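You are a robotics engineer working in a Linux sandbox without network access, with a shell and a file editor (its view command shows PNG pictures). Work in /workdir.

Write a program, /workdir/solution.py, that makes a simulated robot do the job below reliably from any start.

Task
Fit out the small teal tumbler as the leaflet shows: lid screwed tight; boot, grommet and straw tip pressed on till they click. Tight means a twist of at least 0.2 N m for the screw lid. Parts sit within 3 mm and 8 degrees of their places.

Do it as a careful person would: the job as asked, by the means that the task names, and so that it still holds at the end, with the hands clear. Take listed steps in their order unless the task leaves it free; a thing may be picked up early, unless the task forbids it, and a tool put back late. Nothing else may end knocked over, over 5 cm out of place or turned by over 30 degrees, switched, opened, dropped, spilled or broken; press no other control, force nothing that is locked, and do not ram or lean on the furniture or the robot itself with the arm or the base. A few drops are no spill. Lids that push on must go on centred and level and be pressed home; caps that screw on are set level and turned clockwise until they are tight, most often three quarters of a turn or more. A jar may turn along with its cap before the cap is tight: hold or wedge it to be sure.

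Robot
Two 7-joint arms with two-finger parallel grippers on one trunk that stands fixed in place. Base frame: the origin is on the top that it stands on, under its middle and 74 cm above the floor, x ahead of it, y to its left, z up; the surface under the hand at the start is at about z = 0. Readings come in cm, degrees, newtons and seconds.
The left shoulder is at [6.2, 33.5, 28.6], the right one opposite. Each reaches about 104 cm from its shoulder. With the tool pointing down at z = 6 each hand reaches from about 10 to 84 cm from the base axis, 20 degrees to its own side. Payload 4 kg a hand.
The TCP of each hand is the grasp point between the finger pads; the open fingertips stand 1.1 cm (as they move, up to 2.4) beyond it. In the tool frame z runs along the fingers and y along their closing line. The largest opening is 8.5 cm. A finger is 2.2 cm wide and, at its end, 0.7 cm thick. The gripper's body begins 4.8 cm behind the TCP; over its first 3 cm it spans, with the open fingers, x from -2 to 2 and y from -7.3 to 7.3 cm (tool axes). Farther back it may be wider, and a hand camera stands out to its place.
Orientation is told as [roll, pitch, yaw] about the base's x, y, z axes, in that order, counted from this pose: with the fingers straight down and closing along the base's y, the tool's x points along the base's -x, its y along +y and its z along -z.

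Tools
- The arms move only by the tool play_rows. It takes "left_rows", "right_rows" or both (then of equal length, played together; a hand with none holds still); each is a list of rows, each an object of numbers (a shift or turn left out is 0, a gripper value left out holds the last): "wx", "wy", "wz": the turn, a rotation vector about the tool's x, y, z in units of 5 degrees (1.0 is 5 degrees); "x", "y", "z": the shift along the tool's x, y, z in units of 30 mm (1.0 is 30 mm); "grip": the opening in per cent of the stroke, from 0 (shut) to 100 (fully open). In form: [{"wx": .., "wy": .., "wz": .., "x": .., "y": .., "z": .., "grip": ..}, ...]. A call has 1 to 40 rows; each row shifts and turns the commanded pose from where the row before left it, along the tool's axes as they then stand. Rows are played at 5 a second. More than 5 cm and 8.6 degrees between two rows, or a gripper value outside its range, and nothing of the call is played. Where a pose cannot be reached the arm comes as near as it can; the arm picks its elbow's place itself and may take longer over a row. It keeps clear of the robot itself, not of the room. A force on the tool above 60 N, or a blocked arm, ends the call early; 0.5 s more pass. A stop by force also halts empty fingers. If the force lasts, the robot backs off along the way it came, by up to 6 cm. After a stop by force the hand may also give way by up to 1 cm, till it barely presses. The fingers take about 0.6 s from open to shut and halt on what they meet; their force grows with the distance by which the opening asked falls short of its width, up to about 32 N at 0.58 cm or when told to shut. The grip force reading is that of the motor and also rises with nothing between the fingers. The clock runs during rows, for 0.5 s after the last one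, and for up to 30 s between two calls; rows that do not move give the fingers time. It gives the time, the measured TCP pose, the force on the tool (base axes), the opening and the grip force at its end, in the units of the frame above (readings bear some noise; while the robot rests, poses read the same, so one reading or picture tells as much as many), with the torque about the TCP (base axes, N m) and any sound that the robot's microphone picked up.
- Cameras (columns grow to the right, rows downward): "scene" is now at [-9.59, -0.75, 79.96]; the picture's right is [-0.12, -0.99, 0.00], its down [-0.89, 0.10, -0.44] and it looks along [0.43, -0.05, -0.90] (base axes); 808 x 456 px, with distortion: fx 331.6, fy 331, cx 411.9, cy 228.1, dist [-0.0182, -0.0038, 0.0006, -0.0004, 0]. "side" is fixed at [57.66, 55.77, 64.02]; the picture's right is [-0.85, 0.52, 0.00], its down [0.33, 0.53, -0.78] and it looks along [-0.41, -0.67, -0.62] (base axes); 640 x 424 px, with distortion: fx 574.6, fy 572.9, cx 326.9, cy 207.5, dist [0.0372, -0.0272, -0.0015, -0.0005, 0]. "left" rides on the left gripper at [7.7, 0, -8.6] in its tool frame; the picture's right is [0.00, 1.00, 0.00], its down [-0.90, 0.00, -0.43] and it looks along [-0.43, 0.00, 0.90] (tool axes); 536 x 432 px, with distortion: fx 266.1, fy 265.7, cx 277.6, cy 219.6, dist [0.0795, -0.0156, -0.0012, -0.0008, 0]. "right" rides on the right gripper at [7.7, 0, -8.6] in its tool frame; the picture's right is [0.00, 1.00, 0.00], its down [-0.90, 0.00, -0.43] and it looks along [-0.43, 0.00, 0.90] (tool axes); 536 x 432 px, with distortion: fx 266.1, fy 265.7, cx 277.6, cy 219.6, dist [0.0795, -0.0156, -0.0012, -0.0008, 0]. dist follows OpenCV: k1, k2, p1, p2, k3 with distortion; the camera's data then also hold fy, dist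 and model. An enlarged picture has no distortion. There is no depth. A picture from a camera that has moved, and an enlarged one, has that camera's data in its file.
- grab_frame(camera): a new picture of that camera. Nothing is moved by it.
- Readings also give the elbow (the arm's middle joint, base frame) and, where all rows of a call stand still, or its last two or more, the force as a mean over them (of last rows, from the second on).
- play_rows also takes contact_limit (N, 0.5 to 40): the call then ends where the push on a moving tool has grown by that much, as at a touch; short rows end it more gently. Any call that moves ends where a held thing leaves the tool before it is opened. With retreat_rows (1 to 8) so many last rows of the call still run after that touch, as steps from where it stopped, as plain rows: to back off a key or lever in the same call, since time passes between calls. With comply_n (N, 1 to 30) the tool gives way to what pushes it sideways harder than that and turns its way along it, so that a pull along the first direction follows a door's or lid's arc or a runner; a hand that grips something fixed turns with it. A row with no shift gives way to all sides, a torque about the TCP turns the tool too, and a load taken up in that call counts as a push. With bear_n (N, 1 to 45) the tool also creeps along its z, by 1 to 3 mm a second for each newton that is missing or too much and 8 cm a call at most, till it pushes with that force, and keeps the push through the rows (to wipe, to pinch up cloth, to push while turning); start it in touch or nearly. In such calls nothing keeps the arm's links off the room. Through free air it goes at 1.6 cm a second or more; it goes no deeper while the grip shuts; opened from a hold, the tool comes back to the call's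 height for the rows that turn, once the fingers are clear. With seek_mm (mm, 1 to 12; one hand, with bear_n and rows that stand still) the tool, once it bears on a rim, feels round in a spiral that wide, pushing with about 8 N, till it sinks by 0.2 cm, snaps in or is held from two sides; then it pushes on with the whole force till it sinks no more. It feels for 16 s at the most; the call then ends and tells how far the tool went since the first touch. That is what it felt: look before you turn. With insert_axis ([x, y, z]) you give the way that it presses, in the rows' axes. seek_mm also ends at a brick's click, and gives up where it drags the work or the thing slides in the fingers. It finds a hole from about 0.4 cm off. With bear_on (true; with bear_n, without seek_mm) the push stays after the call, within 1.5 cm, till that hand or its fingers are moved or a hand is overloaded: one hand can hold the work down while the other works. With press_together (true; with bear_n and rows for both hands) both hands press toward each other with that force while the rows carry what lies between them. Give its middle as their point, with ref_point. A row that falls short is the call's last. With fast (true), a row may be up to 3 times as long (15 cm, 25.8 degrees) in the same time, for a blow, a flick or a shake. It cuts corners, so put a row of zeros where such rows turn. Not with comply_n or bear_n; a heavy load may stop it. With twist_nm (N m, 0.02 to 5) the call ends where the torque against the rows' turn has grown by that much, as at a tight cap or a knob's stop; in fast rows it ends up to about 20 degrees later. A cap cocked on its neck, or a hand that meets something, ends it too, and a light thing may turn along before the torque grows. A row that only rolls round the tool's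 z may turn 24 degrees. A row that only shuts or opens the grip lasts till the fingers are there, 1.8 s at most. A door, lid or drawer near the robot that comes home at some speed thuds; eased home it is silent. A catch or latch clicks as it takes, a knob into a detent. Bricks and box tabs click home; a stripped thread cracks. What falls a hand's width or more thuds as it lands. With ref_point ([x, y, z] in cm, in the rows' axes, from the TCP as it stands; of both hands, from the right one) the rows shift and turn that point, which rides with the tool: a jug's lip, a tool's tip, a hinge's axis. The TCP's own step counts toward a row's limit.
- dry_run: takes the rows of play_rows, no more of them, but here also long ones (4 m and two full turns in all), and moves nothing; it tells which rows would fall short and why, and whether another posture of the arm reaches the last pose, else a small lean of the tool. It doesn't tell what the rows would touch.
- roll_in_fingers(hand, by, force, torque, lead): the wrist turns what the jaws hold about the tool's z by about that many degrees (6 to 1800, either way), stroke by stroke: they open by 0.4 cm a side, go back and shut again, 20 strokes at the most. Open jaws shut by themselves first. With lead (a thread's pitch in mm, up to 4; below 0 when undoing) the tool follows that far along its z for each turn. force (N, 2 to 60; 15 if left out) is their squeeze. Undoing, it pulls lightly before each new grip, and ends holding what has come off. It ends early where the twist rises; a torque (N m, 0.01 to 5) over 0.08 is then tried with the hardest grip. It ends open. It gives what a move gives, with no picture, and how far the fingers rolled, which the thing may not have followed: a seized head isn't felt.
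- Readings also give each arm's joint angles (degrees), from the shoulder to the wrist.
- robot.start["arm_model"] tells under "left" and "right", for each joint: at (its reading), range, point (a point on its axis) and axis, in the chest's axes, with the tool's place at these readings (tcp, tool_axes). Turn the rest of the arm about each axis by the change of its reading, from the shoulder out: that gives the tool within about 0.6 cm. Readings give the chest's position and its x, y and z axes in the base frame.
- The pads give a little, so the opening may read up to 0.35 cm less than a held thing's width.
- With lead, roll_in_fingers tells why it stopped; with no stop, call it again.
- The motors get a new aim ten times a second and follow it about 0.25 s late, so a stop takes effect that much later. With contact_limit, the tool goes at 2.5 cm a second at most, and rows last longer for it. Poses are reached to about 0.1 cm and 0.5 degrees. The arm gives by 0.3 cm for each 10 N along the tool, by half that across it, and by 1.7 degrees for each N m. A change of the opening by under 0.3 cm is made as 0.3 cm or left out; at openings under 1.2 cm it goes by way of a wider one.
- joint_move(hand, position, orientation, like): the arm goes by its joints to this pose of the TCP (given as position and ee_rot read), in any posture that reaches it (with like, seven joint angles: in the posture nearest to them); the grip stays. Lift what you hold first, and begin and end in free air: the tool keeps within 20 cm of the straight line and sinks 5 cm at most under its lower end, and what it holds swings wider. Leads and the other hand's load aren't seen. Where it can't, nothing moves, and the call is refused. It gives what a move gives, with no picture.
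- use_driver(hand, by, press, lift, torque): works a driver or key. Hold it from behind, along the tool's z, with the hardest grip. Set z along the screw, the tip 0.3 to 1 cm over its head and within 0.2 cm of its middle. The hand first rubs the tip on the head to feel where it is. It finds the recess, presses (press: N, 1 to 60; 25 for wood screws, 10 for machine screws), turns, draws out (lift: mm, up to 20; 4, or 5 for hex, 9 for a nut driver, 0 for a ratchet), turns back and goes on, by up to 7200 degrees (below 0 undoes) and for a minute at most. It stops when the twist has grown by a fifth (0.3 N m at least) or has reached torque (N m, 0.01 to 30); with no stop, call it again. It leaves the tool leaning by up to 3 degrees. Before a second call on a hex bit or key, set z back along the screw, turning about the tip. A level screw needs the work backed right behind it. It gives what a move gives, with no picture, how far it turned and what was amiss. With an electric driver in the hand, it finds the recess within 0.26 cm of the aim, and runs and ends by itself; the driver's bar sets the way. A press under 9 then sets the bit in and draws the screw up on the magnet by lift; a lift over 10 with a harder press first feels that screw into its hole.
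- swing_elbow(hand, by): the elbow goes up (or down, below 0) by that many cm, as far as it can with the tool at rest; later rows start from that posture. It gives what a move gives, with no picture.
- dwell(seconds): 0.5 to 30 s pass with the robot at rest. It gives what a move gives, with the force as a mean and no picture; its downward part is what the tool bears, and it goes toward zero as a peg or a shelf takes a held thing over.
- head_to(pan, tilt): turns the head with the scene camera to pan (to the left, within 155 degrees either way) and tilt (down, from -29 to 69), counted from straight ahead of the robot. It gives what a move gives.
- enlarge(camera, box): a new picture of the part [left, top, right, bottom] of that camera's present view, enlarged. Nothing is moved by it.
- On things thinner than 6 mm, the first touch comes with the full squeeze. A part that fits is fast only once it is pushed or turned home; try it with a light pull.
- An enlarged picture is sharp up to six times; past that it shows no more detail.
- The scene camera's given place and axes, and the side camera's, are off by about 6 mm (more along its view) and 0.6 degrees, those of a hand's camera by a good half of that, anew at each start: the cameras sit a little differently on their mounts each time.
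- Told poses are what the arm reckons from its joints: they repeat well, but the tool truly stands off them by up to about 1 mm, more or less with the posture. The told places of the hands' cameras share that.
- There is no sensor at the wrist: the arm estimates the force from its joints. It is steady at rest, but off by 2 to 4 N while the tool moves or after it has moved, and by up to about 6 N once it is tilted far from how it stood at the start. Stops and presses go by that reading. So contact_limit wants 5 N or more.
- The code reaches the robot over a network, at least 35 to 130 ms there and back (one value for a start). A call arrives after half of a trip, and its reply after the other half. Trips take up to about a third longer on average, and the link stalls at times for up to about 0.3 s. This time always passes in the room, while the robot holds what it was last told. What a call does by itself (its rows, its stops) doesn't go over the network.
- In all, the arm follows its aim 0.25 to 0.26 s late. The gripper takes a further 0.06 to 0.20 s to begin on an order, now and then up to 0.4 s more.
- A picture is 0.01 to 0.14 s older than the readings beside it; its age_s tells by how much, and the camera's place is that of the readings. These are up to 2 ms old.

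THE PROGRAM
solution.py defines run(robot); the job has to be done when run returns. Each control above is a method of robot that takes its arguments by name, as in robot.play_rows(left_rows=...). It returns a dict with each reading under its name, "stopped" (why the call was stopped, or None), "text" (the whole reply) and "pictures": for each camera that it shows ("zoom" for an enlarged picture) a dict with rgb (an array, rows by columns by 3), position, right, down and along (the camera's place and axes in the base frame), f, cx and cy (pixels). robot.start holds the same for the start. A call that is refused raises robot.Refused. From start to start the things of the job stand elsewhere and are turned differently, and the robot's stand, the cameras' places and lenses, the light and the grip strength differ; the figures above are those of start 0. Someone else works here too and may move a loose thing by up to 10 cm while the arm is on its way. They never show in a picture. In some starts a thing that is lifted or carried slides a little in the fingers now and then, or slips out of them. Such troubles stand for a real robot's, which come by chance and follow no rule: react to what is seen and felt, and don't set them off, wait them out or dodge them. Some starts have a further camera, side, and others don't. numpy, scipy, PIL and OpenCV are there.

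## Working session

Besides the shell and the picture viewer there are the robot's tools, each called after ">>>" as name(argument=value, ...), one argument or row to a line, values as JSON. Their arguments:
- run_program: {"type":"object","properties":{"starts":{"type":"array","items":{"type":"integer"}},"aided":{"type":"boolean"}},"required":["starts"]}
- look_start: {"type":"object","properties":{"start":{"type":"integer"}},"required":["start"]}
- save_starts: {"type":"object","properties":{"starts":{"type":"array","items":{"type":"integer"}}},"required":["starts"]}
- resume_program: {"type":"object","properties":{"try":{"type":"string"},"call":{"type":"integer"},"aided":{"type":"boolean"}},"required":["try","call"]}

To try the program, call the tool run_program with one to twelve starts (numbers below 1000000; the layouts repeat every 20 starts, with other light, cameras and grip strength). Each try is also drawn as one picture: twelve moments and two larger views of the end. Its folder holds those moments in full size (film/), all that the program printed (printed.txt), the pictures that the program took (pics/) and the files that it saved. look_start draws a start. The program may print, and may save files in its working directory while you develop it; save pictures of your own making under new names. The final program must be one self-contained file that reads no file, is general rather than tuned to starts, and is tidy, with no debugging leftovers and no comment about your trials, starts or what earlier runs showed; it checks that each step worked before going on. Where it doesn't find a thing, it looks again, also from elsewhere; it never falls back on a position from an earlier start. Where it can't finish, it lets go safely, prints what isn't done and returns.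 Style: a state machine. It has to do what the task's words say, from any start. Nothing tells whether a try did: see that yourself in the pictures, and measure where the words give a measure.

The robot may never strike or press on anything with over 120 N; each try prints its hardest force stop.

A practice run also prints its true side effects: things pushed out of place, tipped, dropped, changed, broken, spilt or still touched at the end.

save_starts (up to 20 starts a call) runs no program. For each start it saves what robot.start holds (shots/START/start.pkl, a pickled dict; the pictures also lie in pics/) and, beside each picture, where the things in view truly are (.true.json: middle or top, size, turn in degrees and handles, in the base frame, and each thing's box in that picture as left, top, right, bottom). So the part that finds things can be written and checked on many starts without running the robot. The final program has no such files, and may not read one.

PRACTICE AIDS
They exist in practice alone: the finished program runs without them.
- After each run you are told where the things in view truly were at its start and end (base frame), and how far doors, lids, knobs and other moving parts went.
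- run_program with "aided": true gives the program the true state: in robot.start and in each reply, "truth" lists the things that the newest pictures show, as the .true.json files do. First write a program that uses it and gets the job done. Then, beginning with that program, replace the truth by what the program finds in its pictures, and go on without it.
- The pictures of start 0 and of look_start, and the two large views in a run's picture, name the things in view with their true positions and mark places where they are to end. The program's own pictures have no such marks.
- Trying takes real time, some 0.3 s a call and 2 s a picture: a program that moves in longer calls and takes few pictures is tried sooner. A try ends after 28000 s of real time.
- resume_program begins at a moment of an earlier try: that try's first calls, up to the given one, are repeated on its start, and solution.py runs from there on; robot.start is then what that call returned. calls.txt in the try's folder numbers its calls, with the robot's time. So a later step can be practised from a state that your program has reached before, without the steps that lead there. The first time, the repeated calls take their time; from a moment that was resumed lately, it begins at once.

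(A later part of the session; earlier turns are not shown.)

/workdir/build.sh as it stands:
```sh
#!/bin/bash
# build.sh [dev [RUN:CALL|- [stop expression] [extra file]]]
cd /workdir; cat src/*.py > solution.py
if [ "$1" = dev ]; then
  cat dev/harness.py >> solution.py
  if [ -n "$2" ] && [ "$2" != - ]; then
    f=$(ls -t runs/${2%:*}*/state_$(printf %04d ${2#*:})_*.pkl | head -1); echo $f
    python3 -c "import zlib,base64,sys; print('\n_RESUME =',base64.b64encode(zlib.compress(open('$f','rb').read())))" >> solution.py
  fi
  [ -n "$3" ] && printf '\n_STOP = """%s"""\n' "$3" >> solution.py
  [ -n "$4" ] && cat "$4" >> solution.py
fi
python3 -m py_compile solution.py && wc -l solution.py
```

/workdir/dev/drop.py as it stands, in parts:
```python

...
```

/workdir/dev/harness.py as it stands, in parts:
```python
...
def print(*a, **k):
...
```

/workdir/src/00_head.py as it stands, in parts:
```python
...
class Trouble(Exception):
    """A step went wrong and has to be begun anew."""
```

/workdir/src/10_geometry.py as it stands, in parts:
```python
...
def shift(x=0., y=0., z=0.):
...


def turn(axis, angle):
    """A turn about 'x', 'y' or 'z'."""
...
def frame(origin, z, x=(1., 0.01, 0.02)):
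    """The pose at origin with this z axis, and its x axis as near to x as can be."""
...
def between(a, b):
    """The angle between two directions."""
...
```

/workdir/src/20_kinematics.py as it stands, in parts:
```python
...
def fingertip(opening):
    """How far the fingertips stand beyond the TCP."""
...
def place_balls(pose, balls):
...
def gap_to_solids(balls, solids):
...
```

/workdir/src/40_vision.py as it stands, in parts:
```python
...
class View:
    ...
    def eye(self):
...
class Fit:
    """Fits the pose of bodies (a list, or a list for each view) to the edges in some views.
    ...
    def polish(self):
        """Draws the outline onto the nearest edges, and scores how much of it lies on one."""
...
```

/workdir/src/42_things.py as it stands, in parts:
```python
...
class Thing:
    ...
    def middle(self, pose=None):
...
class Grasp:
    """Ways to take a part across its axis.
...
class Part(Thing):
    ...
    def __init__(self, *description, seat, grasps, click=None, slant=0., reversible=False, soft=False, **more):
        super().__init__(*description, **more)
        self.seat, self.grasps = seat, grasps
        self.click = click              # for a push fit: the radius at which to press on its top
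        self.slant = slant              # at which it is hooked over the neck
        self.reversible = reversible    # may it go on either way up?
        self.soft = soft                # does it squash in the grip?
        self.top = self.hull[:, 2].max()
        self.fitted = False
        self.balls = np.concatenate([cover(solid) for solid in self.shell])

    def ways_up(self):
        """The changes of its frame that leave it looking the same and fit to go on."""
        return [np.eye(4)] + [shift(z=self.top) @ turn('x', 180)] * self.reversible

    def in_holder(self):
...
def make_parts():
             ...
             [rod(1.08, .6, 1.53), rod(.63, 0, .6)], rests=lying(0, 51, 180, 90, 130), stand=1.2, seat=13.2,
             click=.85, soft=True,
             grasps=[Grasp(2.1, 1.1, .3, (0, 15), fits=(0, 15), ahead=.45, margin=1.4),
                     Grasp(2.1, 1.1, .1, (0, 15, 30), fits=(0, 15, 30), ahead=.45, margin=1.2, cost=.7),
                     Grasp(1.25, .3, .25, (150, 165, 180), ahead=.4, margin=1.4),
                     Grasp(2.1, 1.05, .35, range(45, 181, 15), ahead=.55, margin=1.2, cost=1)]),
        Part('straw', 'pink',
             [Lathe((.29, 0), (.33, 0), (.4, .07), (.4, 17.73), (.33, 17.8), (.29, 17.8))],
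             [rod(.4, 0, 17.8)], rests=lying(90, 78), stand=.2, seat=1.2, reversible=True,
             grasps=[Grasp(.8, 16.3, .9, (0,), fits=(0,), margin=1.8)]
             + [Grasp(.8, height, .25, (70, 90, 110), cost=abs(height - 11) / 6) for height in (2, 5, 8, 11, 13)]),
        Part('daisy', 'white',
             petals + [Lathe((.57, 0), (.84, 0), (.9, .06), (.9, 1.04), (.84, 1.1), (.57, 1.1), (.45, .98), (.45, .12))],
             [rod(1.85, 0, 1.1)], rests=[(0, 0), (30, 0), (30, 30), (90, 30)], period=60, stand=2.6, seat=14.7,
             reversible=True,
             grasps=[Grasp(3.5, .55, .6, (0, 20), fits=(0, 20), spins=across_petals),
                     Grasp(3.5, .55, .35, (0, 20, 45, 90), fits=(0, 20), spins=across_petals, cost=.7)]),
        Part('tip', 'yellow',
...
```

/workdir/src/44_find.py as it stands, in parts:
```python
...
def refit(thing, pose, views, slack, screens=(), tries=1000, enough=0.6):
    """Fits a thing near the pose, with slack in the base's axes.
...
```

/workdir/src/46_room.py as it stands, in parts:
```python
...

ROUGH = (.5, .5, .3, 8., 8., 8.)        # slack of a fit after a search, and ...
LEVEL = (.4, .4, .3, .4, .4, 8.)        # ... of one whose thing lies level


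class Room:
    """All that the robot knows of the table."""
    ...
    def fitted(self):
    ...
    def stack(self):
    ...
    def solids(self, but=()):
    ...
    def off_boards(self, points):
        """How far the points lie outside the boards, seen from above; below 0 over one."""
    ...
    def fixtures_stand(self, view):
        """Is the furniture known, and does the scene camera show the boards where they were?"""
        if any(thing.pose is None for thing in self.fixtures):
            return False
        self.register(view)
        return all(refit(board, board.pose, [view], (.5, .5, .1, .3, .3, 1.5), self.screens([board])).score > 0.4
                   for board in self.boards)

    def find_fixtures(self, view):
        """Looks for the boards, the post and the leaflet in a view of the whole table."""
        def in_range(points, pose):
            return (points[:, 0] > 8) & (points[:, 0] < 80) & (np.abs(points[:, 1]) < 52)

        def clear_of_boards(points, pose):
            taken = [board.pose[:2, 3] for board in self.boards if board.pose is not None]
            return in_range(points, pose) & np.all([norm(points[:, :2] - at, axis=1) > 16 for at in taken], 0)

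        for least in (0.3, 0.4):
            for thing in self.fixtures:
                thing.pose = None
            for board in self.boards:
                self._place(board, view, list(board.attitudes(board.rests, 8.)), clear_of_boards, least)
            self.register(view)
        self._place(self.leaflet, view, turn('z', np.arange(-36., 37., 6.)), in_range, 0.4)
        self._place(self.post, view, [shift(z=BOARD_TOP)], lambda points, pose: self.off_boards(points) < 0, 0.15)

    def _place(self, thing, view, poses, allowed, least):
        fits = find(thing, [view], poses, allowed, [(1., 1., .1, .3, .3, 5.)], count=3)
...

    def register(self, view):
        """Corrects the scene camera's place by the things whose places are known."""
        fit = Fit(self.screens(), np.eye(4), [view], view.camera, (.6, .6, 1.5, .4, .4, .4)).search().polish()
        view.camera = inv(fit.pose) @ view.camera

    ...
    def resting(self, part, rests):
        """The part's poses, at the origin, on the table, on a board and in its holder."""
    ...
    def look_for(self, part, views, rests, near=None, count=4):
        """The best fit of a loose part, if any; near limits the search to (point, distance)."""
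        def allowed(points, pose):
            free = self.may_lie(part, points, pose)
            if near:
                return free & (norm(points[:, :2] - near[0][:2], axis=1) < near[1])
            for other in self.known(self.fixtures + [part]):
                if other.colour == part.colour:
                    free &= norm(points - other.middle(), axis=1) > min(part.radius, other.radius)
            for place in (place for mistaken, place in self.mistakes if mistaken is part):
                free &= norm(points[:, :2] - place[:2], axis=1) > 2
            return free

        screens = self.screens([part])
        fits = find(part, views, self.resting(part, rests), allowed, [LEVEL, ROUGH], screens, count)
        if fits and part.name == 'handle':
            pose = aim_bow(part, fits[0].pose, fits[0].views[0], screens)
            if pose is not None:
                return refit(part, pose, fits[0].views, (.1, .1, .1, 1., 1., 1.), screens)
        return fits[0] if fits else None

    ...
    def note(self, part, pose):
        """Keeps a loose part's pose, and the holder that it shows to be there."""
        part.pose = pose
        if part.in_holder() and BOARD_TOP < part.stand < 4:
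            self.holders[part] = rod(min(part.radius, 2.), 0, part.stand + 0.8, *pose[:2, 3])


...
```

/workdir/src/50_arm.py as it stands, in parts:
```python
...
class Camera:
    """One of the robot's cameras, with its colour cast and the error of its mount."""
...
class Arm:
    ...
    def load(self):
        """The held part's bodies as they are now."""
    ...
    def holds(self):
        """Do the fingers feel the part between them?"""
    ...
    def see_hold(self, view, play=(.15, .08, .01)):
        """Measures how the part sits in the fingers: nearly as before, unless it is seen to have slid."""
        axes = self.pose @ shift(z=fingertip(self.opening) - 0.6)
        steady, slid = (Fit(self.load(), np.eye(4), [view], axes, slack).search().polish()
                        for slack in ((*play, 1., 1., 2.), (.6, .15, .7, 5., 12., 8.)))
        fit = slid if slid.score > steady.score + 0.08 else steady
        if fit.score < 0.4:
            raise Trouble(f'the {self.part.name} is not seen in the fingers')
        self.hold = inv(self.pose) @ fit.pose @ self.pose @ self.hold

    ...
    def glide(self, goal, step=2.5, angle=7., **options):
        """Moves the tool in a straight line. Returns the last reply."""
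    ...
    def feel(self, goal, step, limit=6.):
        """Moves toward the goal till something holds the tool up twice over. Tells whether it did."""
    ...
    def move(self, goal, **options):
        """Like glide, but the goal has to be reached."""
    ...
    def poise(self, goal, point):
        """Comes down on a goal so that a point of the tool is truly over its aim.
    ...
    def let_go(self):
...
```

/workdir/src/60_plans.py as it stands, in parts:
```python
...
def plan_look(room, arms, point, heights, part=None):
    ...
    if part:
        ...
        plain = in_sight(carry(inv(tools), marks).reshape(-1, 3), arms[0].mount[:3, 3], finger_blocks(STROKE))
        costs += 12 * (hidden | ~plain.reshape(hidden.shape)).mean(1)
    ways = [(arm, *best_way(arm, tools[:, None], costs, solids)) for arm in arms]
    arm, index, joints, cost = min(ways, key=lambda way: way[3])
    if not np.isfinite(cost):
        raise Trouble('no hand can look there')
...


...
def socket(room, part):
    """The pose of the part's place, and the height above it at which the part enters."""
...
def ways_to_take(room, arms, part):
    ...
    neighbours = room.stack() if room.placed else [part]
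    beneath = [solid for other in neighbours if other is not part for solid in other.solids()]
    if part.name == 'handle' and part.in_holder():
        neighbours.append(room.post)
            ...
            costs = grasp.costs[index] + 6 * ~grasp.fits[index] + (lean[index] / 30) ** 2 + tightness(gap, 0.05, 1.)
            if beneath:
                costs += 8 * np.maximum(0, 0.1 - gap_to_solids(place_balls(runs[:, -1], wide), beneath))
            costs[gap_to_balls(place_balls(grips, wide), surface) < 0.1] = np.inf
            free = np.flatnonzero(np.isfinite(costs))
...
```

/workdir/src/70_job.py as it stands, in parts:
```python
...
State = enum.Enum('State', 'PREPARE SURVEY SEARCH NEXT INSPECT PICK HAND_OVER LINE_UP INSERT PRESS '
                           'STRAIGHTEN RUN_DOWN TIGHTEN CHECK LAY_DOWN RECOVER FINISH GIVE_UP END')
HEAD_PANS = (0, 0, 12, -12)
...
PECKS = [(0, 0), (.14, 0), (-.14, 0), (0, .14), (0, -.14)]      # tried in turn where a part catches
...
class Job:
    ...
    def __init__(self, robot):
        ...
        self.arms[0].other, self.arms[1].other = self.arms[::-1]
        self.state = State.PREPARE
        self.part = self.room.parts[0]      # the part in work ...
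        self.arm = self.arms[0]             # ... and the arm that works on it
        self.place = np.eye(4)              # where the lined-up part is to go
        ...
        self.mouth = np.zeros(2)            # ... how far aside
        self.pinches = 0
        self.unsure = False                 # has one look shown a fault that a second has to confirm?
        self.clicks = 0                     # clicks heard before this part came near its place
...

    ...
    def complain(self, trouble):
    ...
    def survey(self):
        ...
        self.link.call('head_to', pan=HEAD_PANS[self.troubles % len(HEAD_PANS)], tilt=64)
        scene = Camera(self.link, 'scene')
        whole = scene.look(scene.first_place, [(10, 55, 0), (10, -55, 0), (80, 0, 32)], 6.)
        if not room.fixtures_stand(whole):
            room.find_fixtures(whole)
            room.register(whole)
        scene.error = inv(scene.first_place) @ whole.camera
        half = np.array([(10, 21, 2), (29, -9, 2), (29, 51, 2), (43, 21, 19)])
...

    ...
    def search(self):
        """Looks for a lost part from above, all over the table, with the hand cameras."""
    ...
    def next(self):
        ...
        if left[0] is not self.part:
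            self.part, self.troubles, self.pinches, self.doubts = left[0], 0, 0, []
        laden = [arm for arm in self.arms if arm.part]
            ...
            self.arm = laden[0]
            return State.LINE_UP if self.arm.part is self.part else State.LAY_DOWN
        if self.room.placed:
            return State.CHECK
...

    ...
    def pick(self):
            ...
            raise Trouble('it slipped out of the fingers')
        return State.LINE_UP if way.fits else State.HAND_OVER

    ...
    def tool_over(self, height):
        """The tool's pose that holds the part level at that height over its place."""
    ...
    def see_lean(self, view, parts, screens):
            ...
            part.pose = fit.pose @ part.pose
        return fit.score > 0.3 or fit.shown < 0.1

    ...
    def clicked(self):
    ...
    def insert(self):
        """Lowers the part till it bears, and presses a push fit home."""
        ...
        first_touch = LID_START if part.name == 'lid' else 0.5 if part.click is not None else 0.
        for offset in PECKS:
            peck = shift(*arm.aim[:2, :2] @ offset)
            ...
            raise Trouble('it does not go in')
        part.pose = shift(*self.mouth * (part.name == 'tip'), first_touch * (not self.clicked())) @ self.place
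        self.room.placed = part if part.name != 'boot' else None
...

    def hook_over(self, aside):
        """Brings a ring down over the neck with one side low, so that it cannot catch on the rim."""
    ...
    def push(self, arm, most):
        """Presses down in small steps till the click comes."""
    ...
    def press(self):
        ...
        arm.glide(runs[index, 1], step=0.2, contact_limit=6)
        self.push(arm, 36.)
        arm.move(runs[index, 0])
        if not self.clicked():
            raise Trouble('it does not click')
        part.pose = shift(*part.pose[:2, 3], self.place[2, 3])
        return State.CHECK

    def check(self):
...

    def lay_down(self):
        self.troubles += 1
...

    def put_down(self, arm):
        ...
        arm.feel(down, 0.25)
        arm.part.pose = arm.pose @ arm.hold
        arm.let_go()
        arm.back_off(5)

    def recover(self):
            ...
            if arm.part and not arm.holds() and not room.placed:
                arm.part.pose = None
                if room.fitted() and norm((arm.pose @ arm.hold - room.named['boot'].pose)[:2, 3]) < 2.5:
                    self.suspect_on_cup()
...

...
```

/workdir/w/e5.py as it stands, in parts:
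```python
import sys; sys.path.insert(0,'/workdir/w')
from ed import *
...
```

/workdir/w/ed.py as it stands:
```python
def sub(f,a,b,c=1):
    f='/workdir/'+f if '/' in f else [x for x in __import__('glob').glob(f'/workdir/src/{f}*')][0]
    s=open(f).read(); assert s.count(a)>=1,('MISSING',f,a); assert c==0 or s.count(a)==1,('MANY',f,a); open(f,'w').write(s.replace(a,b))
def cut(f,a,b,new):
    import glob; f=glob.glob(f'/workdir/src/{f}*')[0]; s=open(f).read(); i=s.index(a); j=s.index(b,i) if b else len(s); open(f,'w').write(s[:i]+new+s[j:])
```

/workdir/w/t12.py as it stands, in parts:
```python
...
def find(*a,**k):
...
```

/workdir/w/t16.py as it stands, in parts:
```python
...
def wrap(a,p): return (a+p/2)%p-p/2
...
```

```bash
cd /workdir; cp -r src w/src_before_027; cat > w/e27.py <<'EOF'
import sys; sys.path.insert(0,'/workdir/w')
from ed import *
# 1 end-on views
sub('60',"""        costs += 12 * (hidden | ~plain.reshape(hidden.shape)).mean(1)
""","""        costs += 12 * (hidden | ~plain.reshape(hidden.shape)).mean(1)
        if part.name == 'straw' and part is not room.placed:        # seen end-on, it shows neither height nor lean
            costs += 6 * np.maximum(0, 1 - np.abs(wrap(between(sights.mean(1), part.pose[:3, 2]), 180.)) / 30)
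""")
sub('46',"""        fits = find(part, views, self.resting(part, rests), allowed, [LEVEL, ROUGH], screens, count)
""","""        fits = find(part, views, self.resting(part, rests), allowed, [LEVEL, ROUGH], screens, count)
        if near and fits:
            unmoved = refit(part, shift(*near[0] - part.middle()) @ part.pose, views, LEVEL, screens)
            if unmoved.merit > fits[0].merit and unmoved.support > 0.8 * fits[0].support:
                fits = [unmoved]
""")
# 2 swung holds
sub('50',"""        steady, slid = (Fit(self.load(), np.eye(4), [view], axes, slack).search().polish()
                        for slack in ((*play, 1., 1., 2.), (.6, .15, .7, 5., 12., 8.)))
        fit = slid if slid.score > steady.score + 0.08 else steady
""","""        fit = Fit(self.load(), np.eye(4), [view], axes, (*play, 1., 1., 2.)).search().polish()
        for swing in (0, 25, -25, 50, -50):
            swung = axes @ turn('y', swing) @ inv(axes)
            slid = Fit(self.load(), swung, [view], axes, (.6, .15, .7, 5., 12., 8.)).search().polish()
            if slid.score > fit.score + (0.15 if swing else 0.08) and slid.support > 0.6 * fit.support:
                fit = slid
            if fit.score > 0.65:
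                break
""")
# 3 one peck a visit
cut('70',"        for offset in PECKS:","        part.pose = shift(*self.mouth * (part.name","""        peck = shift(*arm.aim[:2, :2] @ PECKS[self.catches % len(PECKS)])
        aside = peck @ arm.poise(peck @ self.tool_over(self.entry + 0.4 + part.slant / 20), arm.hold[:3, 3])
        if part.slant:
            self.hook_over(aside)
        for height, step in ((self.entry - 1., 0.2), (first_touch + 0.7, 0.5), (-0.5, 0.2)):
            if not 0 <= height < 0.6 and height < self.height() and arm.feel(aside @ self.tool_over(height), step):
                break
        if not arm.holds():
            raise Trouble('it slipped out of the fingers')
        if self.height() < first_touch + 0.35 and part.click is not None:
            self.push(arm, 24.)
        if not self.clicked() and self.height() > (first_touch + 0.35 if part.click is None else 0.3):
            self.catches += 1
            self.complain('it catches on the way in')
            arm.glide(aside @ self.tool_over(self.entry + 2), step=1.)
            return State.LINE_UP
""")
sub('70',"""        self.pinches = 0
""","""        self.catches = self.pinches = 0
        self.stripping = False              # do parts have to come off, as the straw stands on its head?
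""")
sub('70',"self.part, self.troubles, self.pinches, self.doubts = left[0], 0, 0, []","self.part, self.doubts = left[0], []\n            self.troubles = self.catches = self.pinches = 0")
# 4 the straw's two ends
sub('42',"stand=.2, seat=1.2, reversible=True,","stand=.2, seat=1.2,")
sub('42',"grasps=[Grasp(.8, 16.3, .9, (0,), fits=(0,), margin=1.8)]","grasps=[Grasp(.8, 16.3, .9, (0,), fits=(0,), margin=1.8), Grasp(.8, 1.5, .9, (180,), margin=1.8)]")
sub('42',"""        self.fitted = False
""","""        self.flip = shift(z=self.top) @ turn('x', 180)
        self.foot = np.zeros(3)         # the point of the table under its lower end, when last known
        self.fitted = False
""")
sub('42',"return [np.eye(4)] + [shift(z=self.top) @ turn('x', 180)] * self.reversible","return [np.eye(4)] + [self.flip] * self.reversible")
sub('46','''        part.pose = pose
        if part.in_holder()''','''        if part.name == 'straw':        # its ends look alike
            pose = min(pose, pose @ part.flip, key=lambda pose: norm(pose[:3, 3] - part.foot))
        if part.period is None:
            pose = frame(pose[:3, 3], pose[:3, 2], (1e-3, 0, 1))
        part.pose, part.foot = pose, pose[:3, 3] * (1, 1, 0)
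        if part.in_holder()''')
sub('70',"""        arm.part.pose = arm.pose @ arm.hold
        arm.let_go()""","""        arm.part.pose = arm.pose @ arm.hold
        arm.part.foot = arm.part.pose[:3, 3] * (1, 1, 0)
        arm.let_go()""")
sub('70',"""                arm.part.pose = None
                if room.fitted() and norm((arm.pose @ arm.hold - room.named['boot'].pose)[:2, 3]) < 2.5:""",
"""                arm.part.pose, arm.part.foot = None, (arm.pose @ arm.hold)[:3, 3] * (1, 1, 0)
                if room.fitted() and norm(arm.part.foot[:2] - room.named['boot'].pose[:2, 3]) < 2.5:""")
sub('70',"""            return State.LINE_UP if self.arm.part is self.part else State.LAY_DOWN
""","""            return State.LINE_UP if self.arm.part is self.part and not self.stripping else State.LAY_DOWN
        if self.stripping:
            return State.STRIP
""")
sub('70',"        return State.LINE_UP if way.fits else State.HAND_OVER","        return State.NEXT if way.fits or self.stripping else State.HAND_OVER")
sub('70',"""        self.push(arm, 36.)
        arm.move(runs[index, 0])
        if not self.clicked():
            raise Trouble('it does not click')
""","""        self.push(arm, 36.)
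        home = arm.pose[2, 3] < self.place[2, 3] + part.top + fingertip(opening) + 0.2
        arm.move(runs[index, 0])
        if not self.clicked():
            self.stripping = home and part.name == 'tip'
            raise Trouble('it does not click')
""")
sub('70',"""    def lay_down(self):""","""    def strip(self):
        \"\"\"Takes the topmost part off again: the tip clicks on one end of the straw only.\"\"\"
        self.part = part = self.room.placed = self.room.stack()[-1]
        part.fitted = False
        self.place, self.entry = socket(self.room, part)
        if part.name == 'straw':
            part.pose, self.stripping = part.pose @ part.flip, False
        return State.PICK

    def lay_down(self):""")
sub('70',"CHECK LAY_DOWN RECOVER","CHECK STRIP LAY_DOWN RECOVER")
# 5 keep off the tumbler
sub('60',"""    beneath = [solid for other in neighbours if other is not part for solid in other.solids()]
""","""    cup = [solid for other in room.stack() if other is not part for solid in other.solids()]
""")
sub('60',"""            if beneath:
                costs += 8 * np.maximum(0, 0.1 - gap_to_solids(place_balls(runs[:, -1], wide), beneath))
""","""            if cup:
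                wanted = 0.1 if room.placed else 1.5
                costs += 8 * np.maximum(0, wanted - gap_to_solids(place_balls(runs, wide), cup).min(1))
""")
# 7
sub('70',"fit.score > 0.3 or fit.shown < 0.1","fit.score > 0.3 or fit.shown < 0.2")
EOF
python3 w/e27.py; ls runs | tail -8; grep -n "fit register\|== survey\|!!" runs/026*319*/log.txt | head -40
```

```text
025_start213
025_start217
026_start300
026_start301
026_start303
026_start305
026_start311
026_start319
27:== survey boot [20]
31:     fit register score 0.84 shown 1.00 step [ 0.66  0.17 -0.17] [ 0.13 -0.4   0.06]
32:     fit register score 0.84 shown 1.00 step [ 0.04 -0.2  -0.12] [-0.12 -0.03  0.01]
33:     fit register score 0.84 shown 1.00 step [-0.02  0.04 -0.01] [ 0.02  0.01 -0.  ]
124:!! FORCED DROP tumbler [25.54 -1.14 19.94]
128:!! tumbler: the left arm was stopped: the held thing left the tool (forced)
133:== survey tumbler [63]
140:     fit register score 0.61 shown 1.00 step [ 0.23 -0.34 -0.29] [-0.16 -0.14  0.14]
176:!! tumbler: the tumbler is not where it was
181:== survey tumbler [78]
188:     fit register score 0.67 shown 1.00 step [-0.14 -0.35 -0.29] [-0.25 -0.06  0.31]
349:!! FORCED DROP seal [27.72 -0.66 20.36]
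353:!! seal: the right arm was stopped: the held thing left the tool (forced)
358:== survey seal [169]
365:     fit register score 0.70 shown 1.00 step [-1.02 -3.07 -1.95] [-1.71  0.31  1.18]
396:!! seal: it sits askew
406:!! seal: it sits askew
693:!! FORCED DROP straw [25.62 -1.29 33.77]
697:!! straw: it slipped out of the fingers
702:== survey straw [361]
709:     fit register score 0.83 shown 1.00 step [-0.63 -0.23  0.34] [ 0.44 -0.48  0.08]
927:!! The tumbler is fitted out.
```

```bash
cd /workdir; cat > w/e28.py <<'EOF'
import sys; sys.path.insert(0,'/workdir/w')
from ed import *
sub('46',"""        self.register(view)
        return all(""","""        self.register(view, shift(30), (.6, .6, 0, 0, 0, .3))
        return all(""")
sub('46',"""            self.register(view)
        self._place(self.leaflet""","""            self.register(view, view.camera, MOUNT)
        self._place(self.leaflet""")
sub('46',"""lambda points, pose: self.off_boards(points) < 0, 0.15)
""","""lambda points, pose: self.off_boards(points) < 0, 0.15)
        self.register(view, view.camera, MOUNT)
""")
sub('46',"def register(self, view):","def register(self, view, axes, slack):")
sub('46',"[view], view.camera, (.6, .6, 1.5, .4, .4, .4)).search()","[view], axes, slack).search()")
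sub('46',"""        # ... of one whose thing lies level
""","""        # ... of one whose thing lies level
MOUNT = (.6, .6, 1.5, .4, .4, .4)       # ... and of the scene camera on its mount
""")
sub('46',"slack of a fit after a search, and ...","slack of a fit after a search, ...")
sub('46',"# ... of one whose thing lies level","# ... of one whose thing lies level, ...")
sub('70',"""        scene = Camera(self.link, 'scene')
""","""        scene = Camera(self.link, 'scene')
        scene.error = self.scene_error
""")
sub('70',"""            room.find_fixtures(whole)
            room.register(whole)
        scene.error = inv(""","""            room.find_fixtures(whole)
        scene.error = self.scene_error = inv(""")
sub('70',"""        self.state = State.PREPARE
""","""        self.state = State.PREPARE
        self.scene_error = np.eye(4)        # how the scene camera truly sits
""")
EOF
python3 w/e28.py
cat > w/x.py <<'EOF'

# ---- dev only: force a reversed straw
_CHOICE = ['straw']; _COUNT = 1
EOF
cat dev/drop.py >> w/x.py
cat >> w/x.py <<'EOF'
_DROP['straw'] = 3
_note = Room.note; _FL = []
def _nt(self, part, pose):
    _note(self, part, pose)
    if part.name == 'straw' and abs(pose[2, 2]) < .5 and not _FL:
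        _FL.append(1); print('straw foot', part.pose[:3, 3], 'truth', _T.get('drinking straw')); part.pose = part.pose @ part.flip; part.foot = part.pose[:3, 3] * (1, 1, 0)
Room.note = _nt
EOF
./build.sh dev - "" w/x.py
```

```text
2495 solution.py
```

>>> run_program(
  starts=[320,325],
  aided=true,
)

```text
start 320: the program ran to its end; ended at 800 s after 496 calls; force stops 0; side effects: none; picture: runs/027_start320/film.png
truly, at the start (base frame, cm): silicone boot middle [21.5, -1.5, 1.3], turned -82.0 degrees; ring handle middle [23.3, 15.6, 5.9], turned -69.0 degrees; seal ring middle [20.2, 25.0, 2.9], turned -69.0 degrees; drinking straw middle [32.9, -24.4, 9.1], turned -108.0 degrees; daisy topper middle [23.8, -16.8, 3.2], turned -108.0 degrees; small teal tumbler middle [35.5, 17.6, 4.6], turned -57.0 degrees; screw lid middle [32.1, -15.8, 2.8], turned -73.0 degrees; straw grommet middle [25.5, -11.6, 2.0], turned -108.0 degrees; straw tip middle [22.1, -22.1, 3.9], turned -108.0 degrees; tumbler leaflet middle [54.3, -0.3, 13.3], turned -91.0 degrees; cup parts board middle [27.6, 21.1, 4.6], turned -69.0 degrees; mica tub middle [61.5, -62.0, 3.5], turned -74.0 degrees; lid parts board middle [29.5, -18.6, 1.7], turned -108.0 degrees
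truly, at the end (base frame, cm): silicone boot middle [21.7, -1.3, 1.3], turned -127.0 degrees; ring handle middle [20.3, -1.7, 8.4], turned -164.0 degrees; seal ring middle [21.7, -1.3, 12.9], turned -85.0 degrees; drinking straw middle [21.7, -1.3, 10.1], turned -6.0 degrees; daisy topper middle [21.8, -1.3, 15.3], turned -164.0 degrees; small teal tumbler middle [21.7, -1.3, 6.8], turned -105.0 degrees; screw lid middle [21.7, -1.3, 12.8], turned -138.0 degrees; straw grommet middle [21.7, -1.3, 14.0], turned -97.0 degrees; straw tip middle [21.7, -1.3, 19.4], turned -154.0 degrees
[177] lid: it catches on the way in
[190] lid: it catches on the way in
[330] FORCED DROP straw [21.82 -1.26 37.04]
[332] straw: the right arm was stopped: the held thing left the tool (forced)
[496] The tumbler is fitted out.
cpu 78

start 325: the program ran to its end; ended at 716 s after 446 calls; force stops 0; side effects: none; picture: runs/027_start325/film.png
truly, at the start (base frame, cm): silicone boot middle [23.6, -3.1, 1.3], turned -78.0 degrees; ring handle middle [22.9, 13.4, 5.9], turned -89.0 degrees; seal ring middle [23.1, 23.3, 2.9], turned -89.0 degrees; drinking straw middle [32.5, -26.0, 9.1], turned -98.0 degrees; daisy topper middle [22.2, -20.0, 3.2], turned -98.0 degrees; small teal tumbler middle [32.0, 22.1, 4.6], turned -40.0 degrees; screw lid middle [34.2, -13.4, 2.8], turned 58.0 degrees; straw grommet middle [23.0, -14.5, 2.0], turned -98.0 degrees; straw tip middle [21.4, -25.4, 3.9], turned -98.0 degrees; tumbler leaflet middle [53.7, -3.3, 13.3], turned -85.0 degrees; mica tub middle [61.5, -62.0, 3.5], turned -74.0 degrees; cup parts board middle [28.8, 17.2, 4.6], turned -89.0 degrees; lid parts board middle [28.2, -20.8, 1.7], turned -98.0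 degrees
truly, at the end (base frame, cm): silicone boot middle [23.9, -3.1, 1.3], turned -122.0 degrees; ring handle middle [22.6, -3.7, 8.4], turned -154.0 degrees; seal ring middle [23.9, -3.1, 12.9], turned -106.0 degrees; drinking straw middle [24.0, -3.2, 10.1], turned -95.0 degrees; daisy topper middle [23.9, -3.1, 15.3], turned -94.0 degrees; small teal tumbler middle [23.9, -3.1, 6.8], turned -177.0 degrees; screw lid middle [23.9, -3.1, 12.8], turned -18.0 degrees; straw grommet middle [23.9, -3.1, 14.0], turned -99.0 degrees; straw tip middle [23.8, -3.1, 19.3], turned -88.0 degrees
[155] seal: it catches on the way in
[166] seal: it catches on the way in
[327] FORCED DROP straw [23.94 -2.98 37.12]
[329] straw: the right arm was stopped: the held thing left the tool (forced)
[446] The tumbler is fitted out.
cpu 73
```

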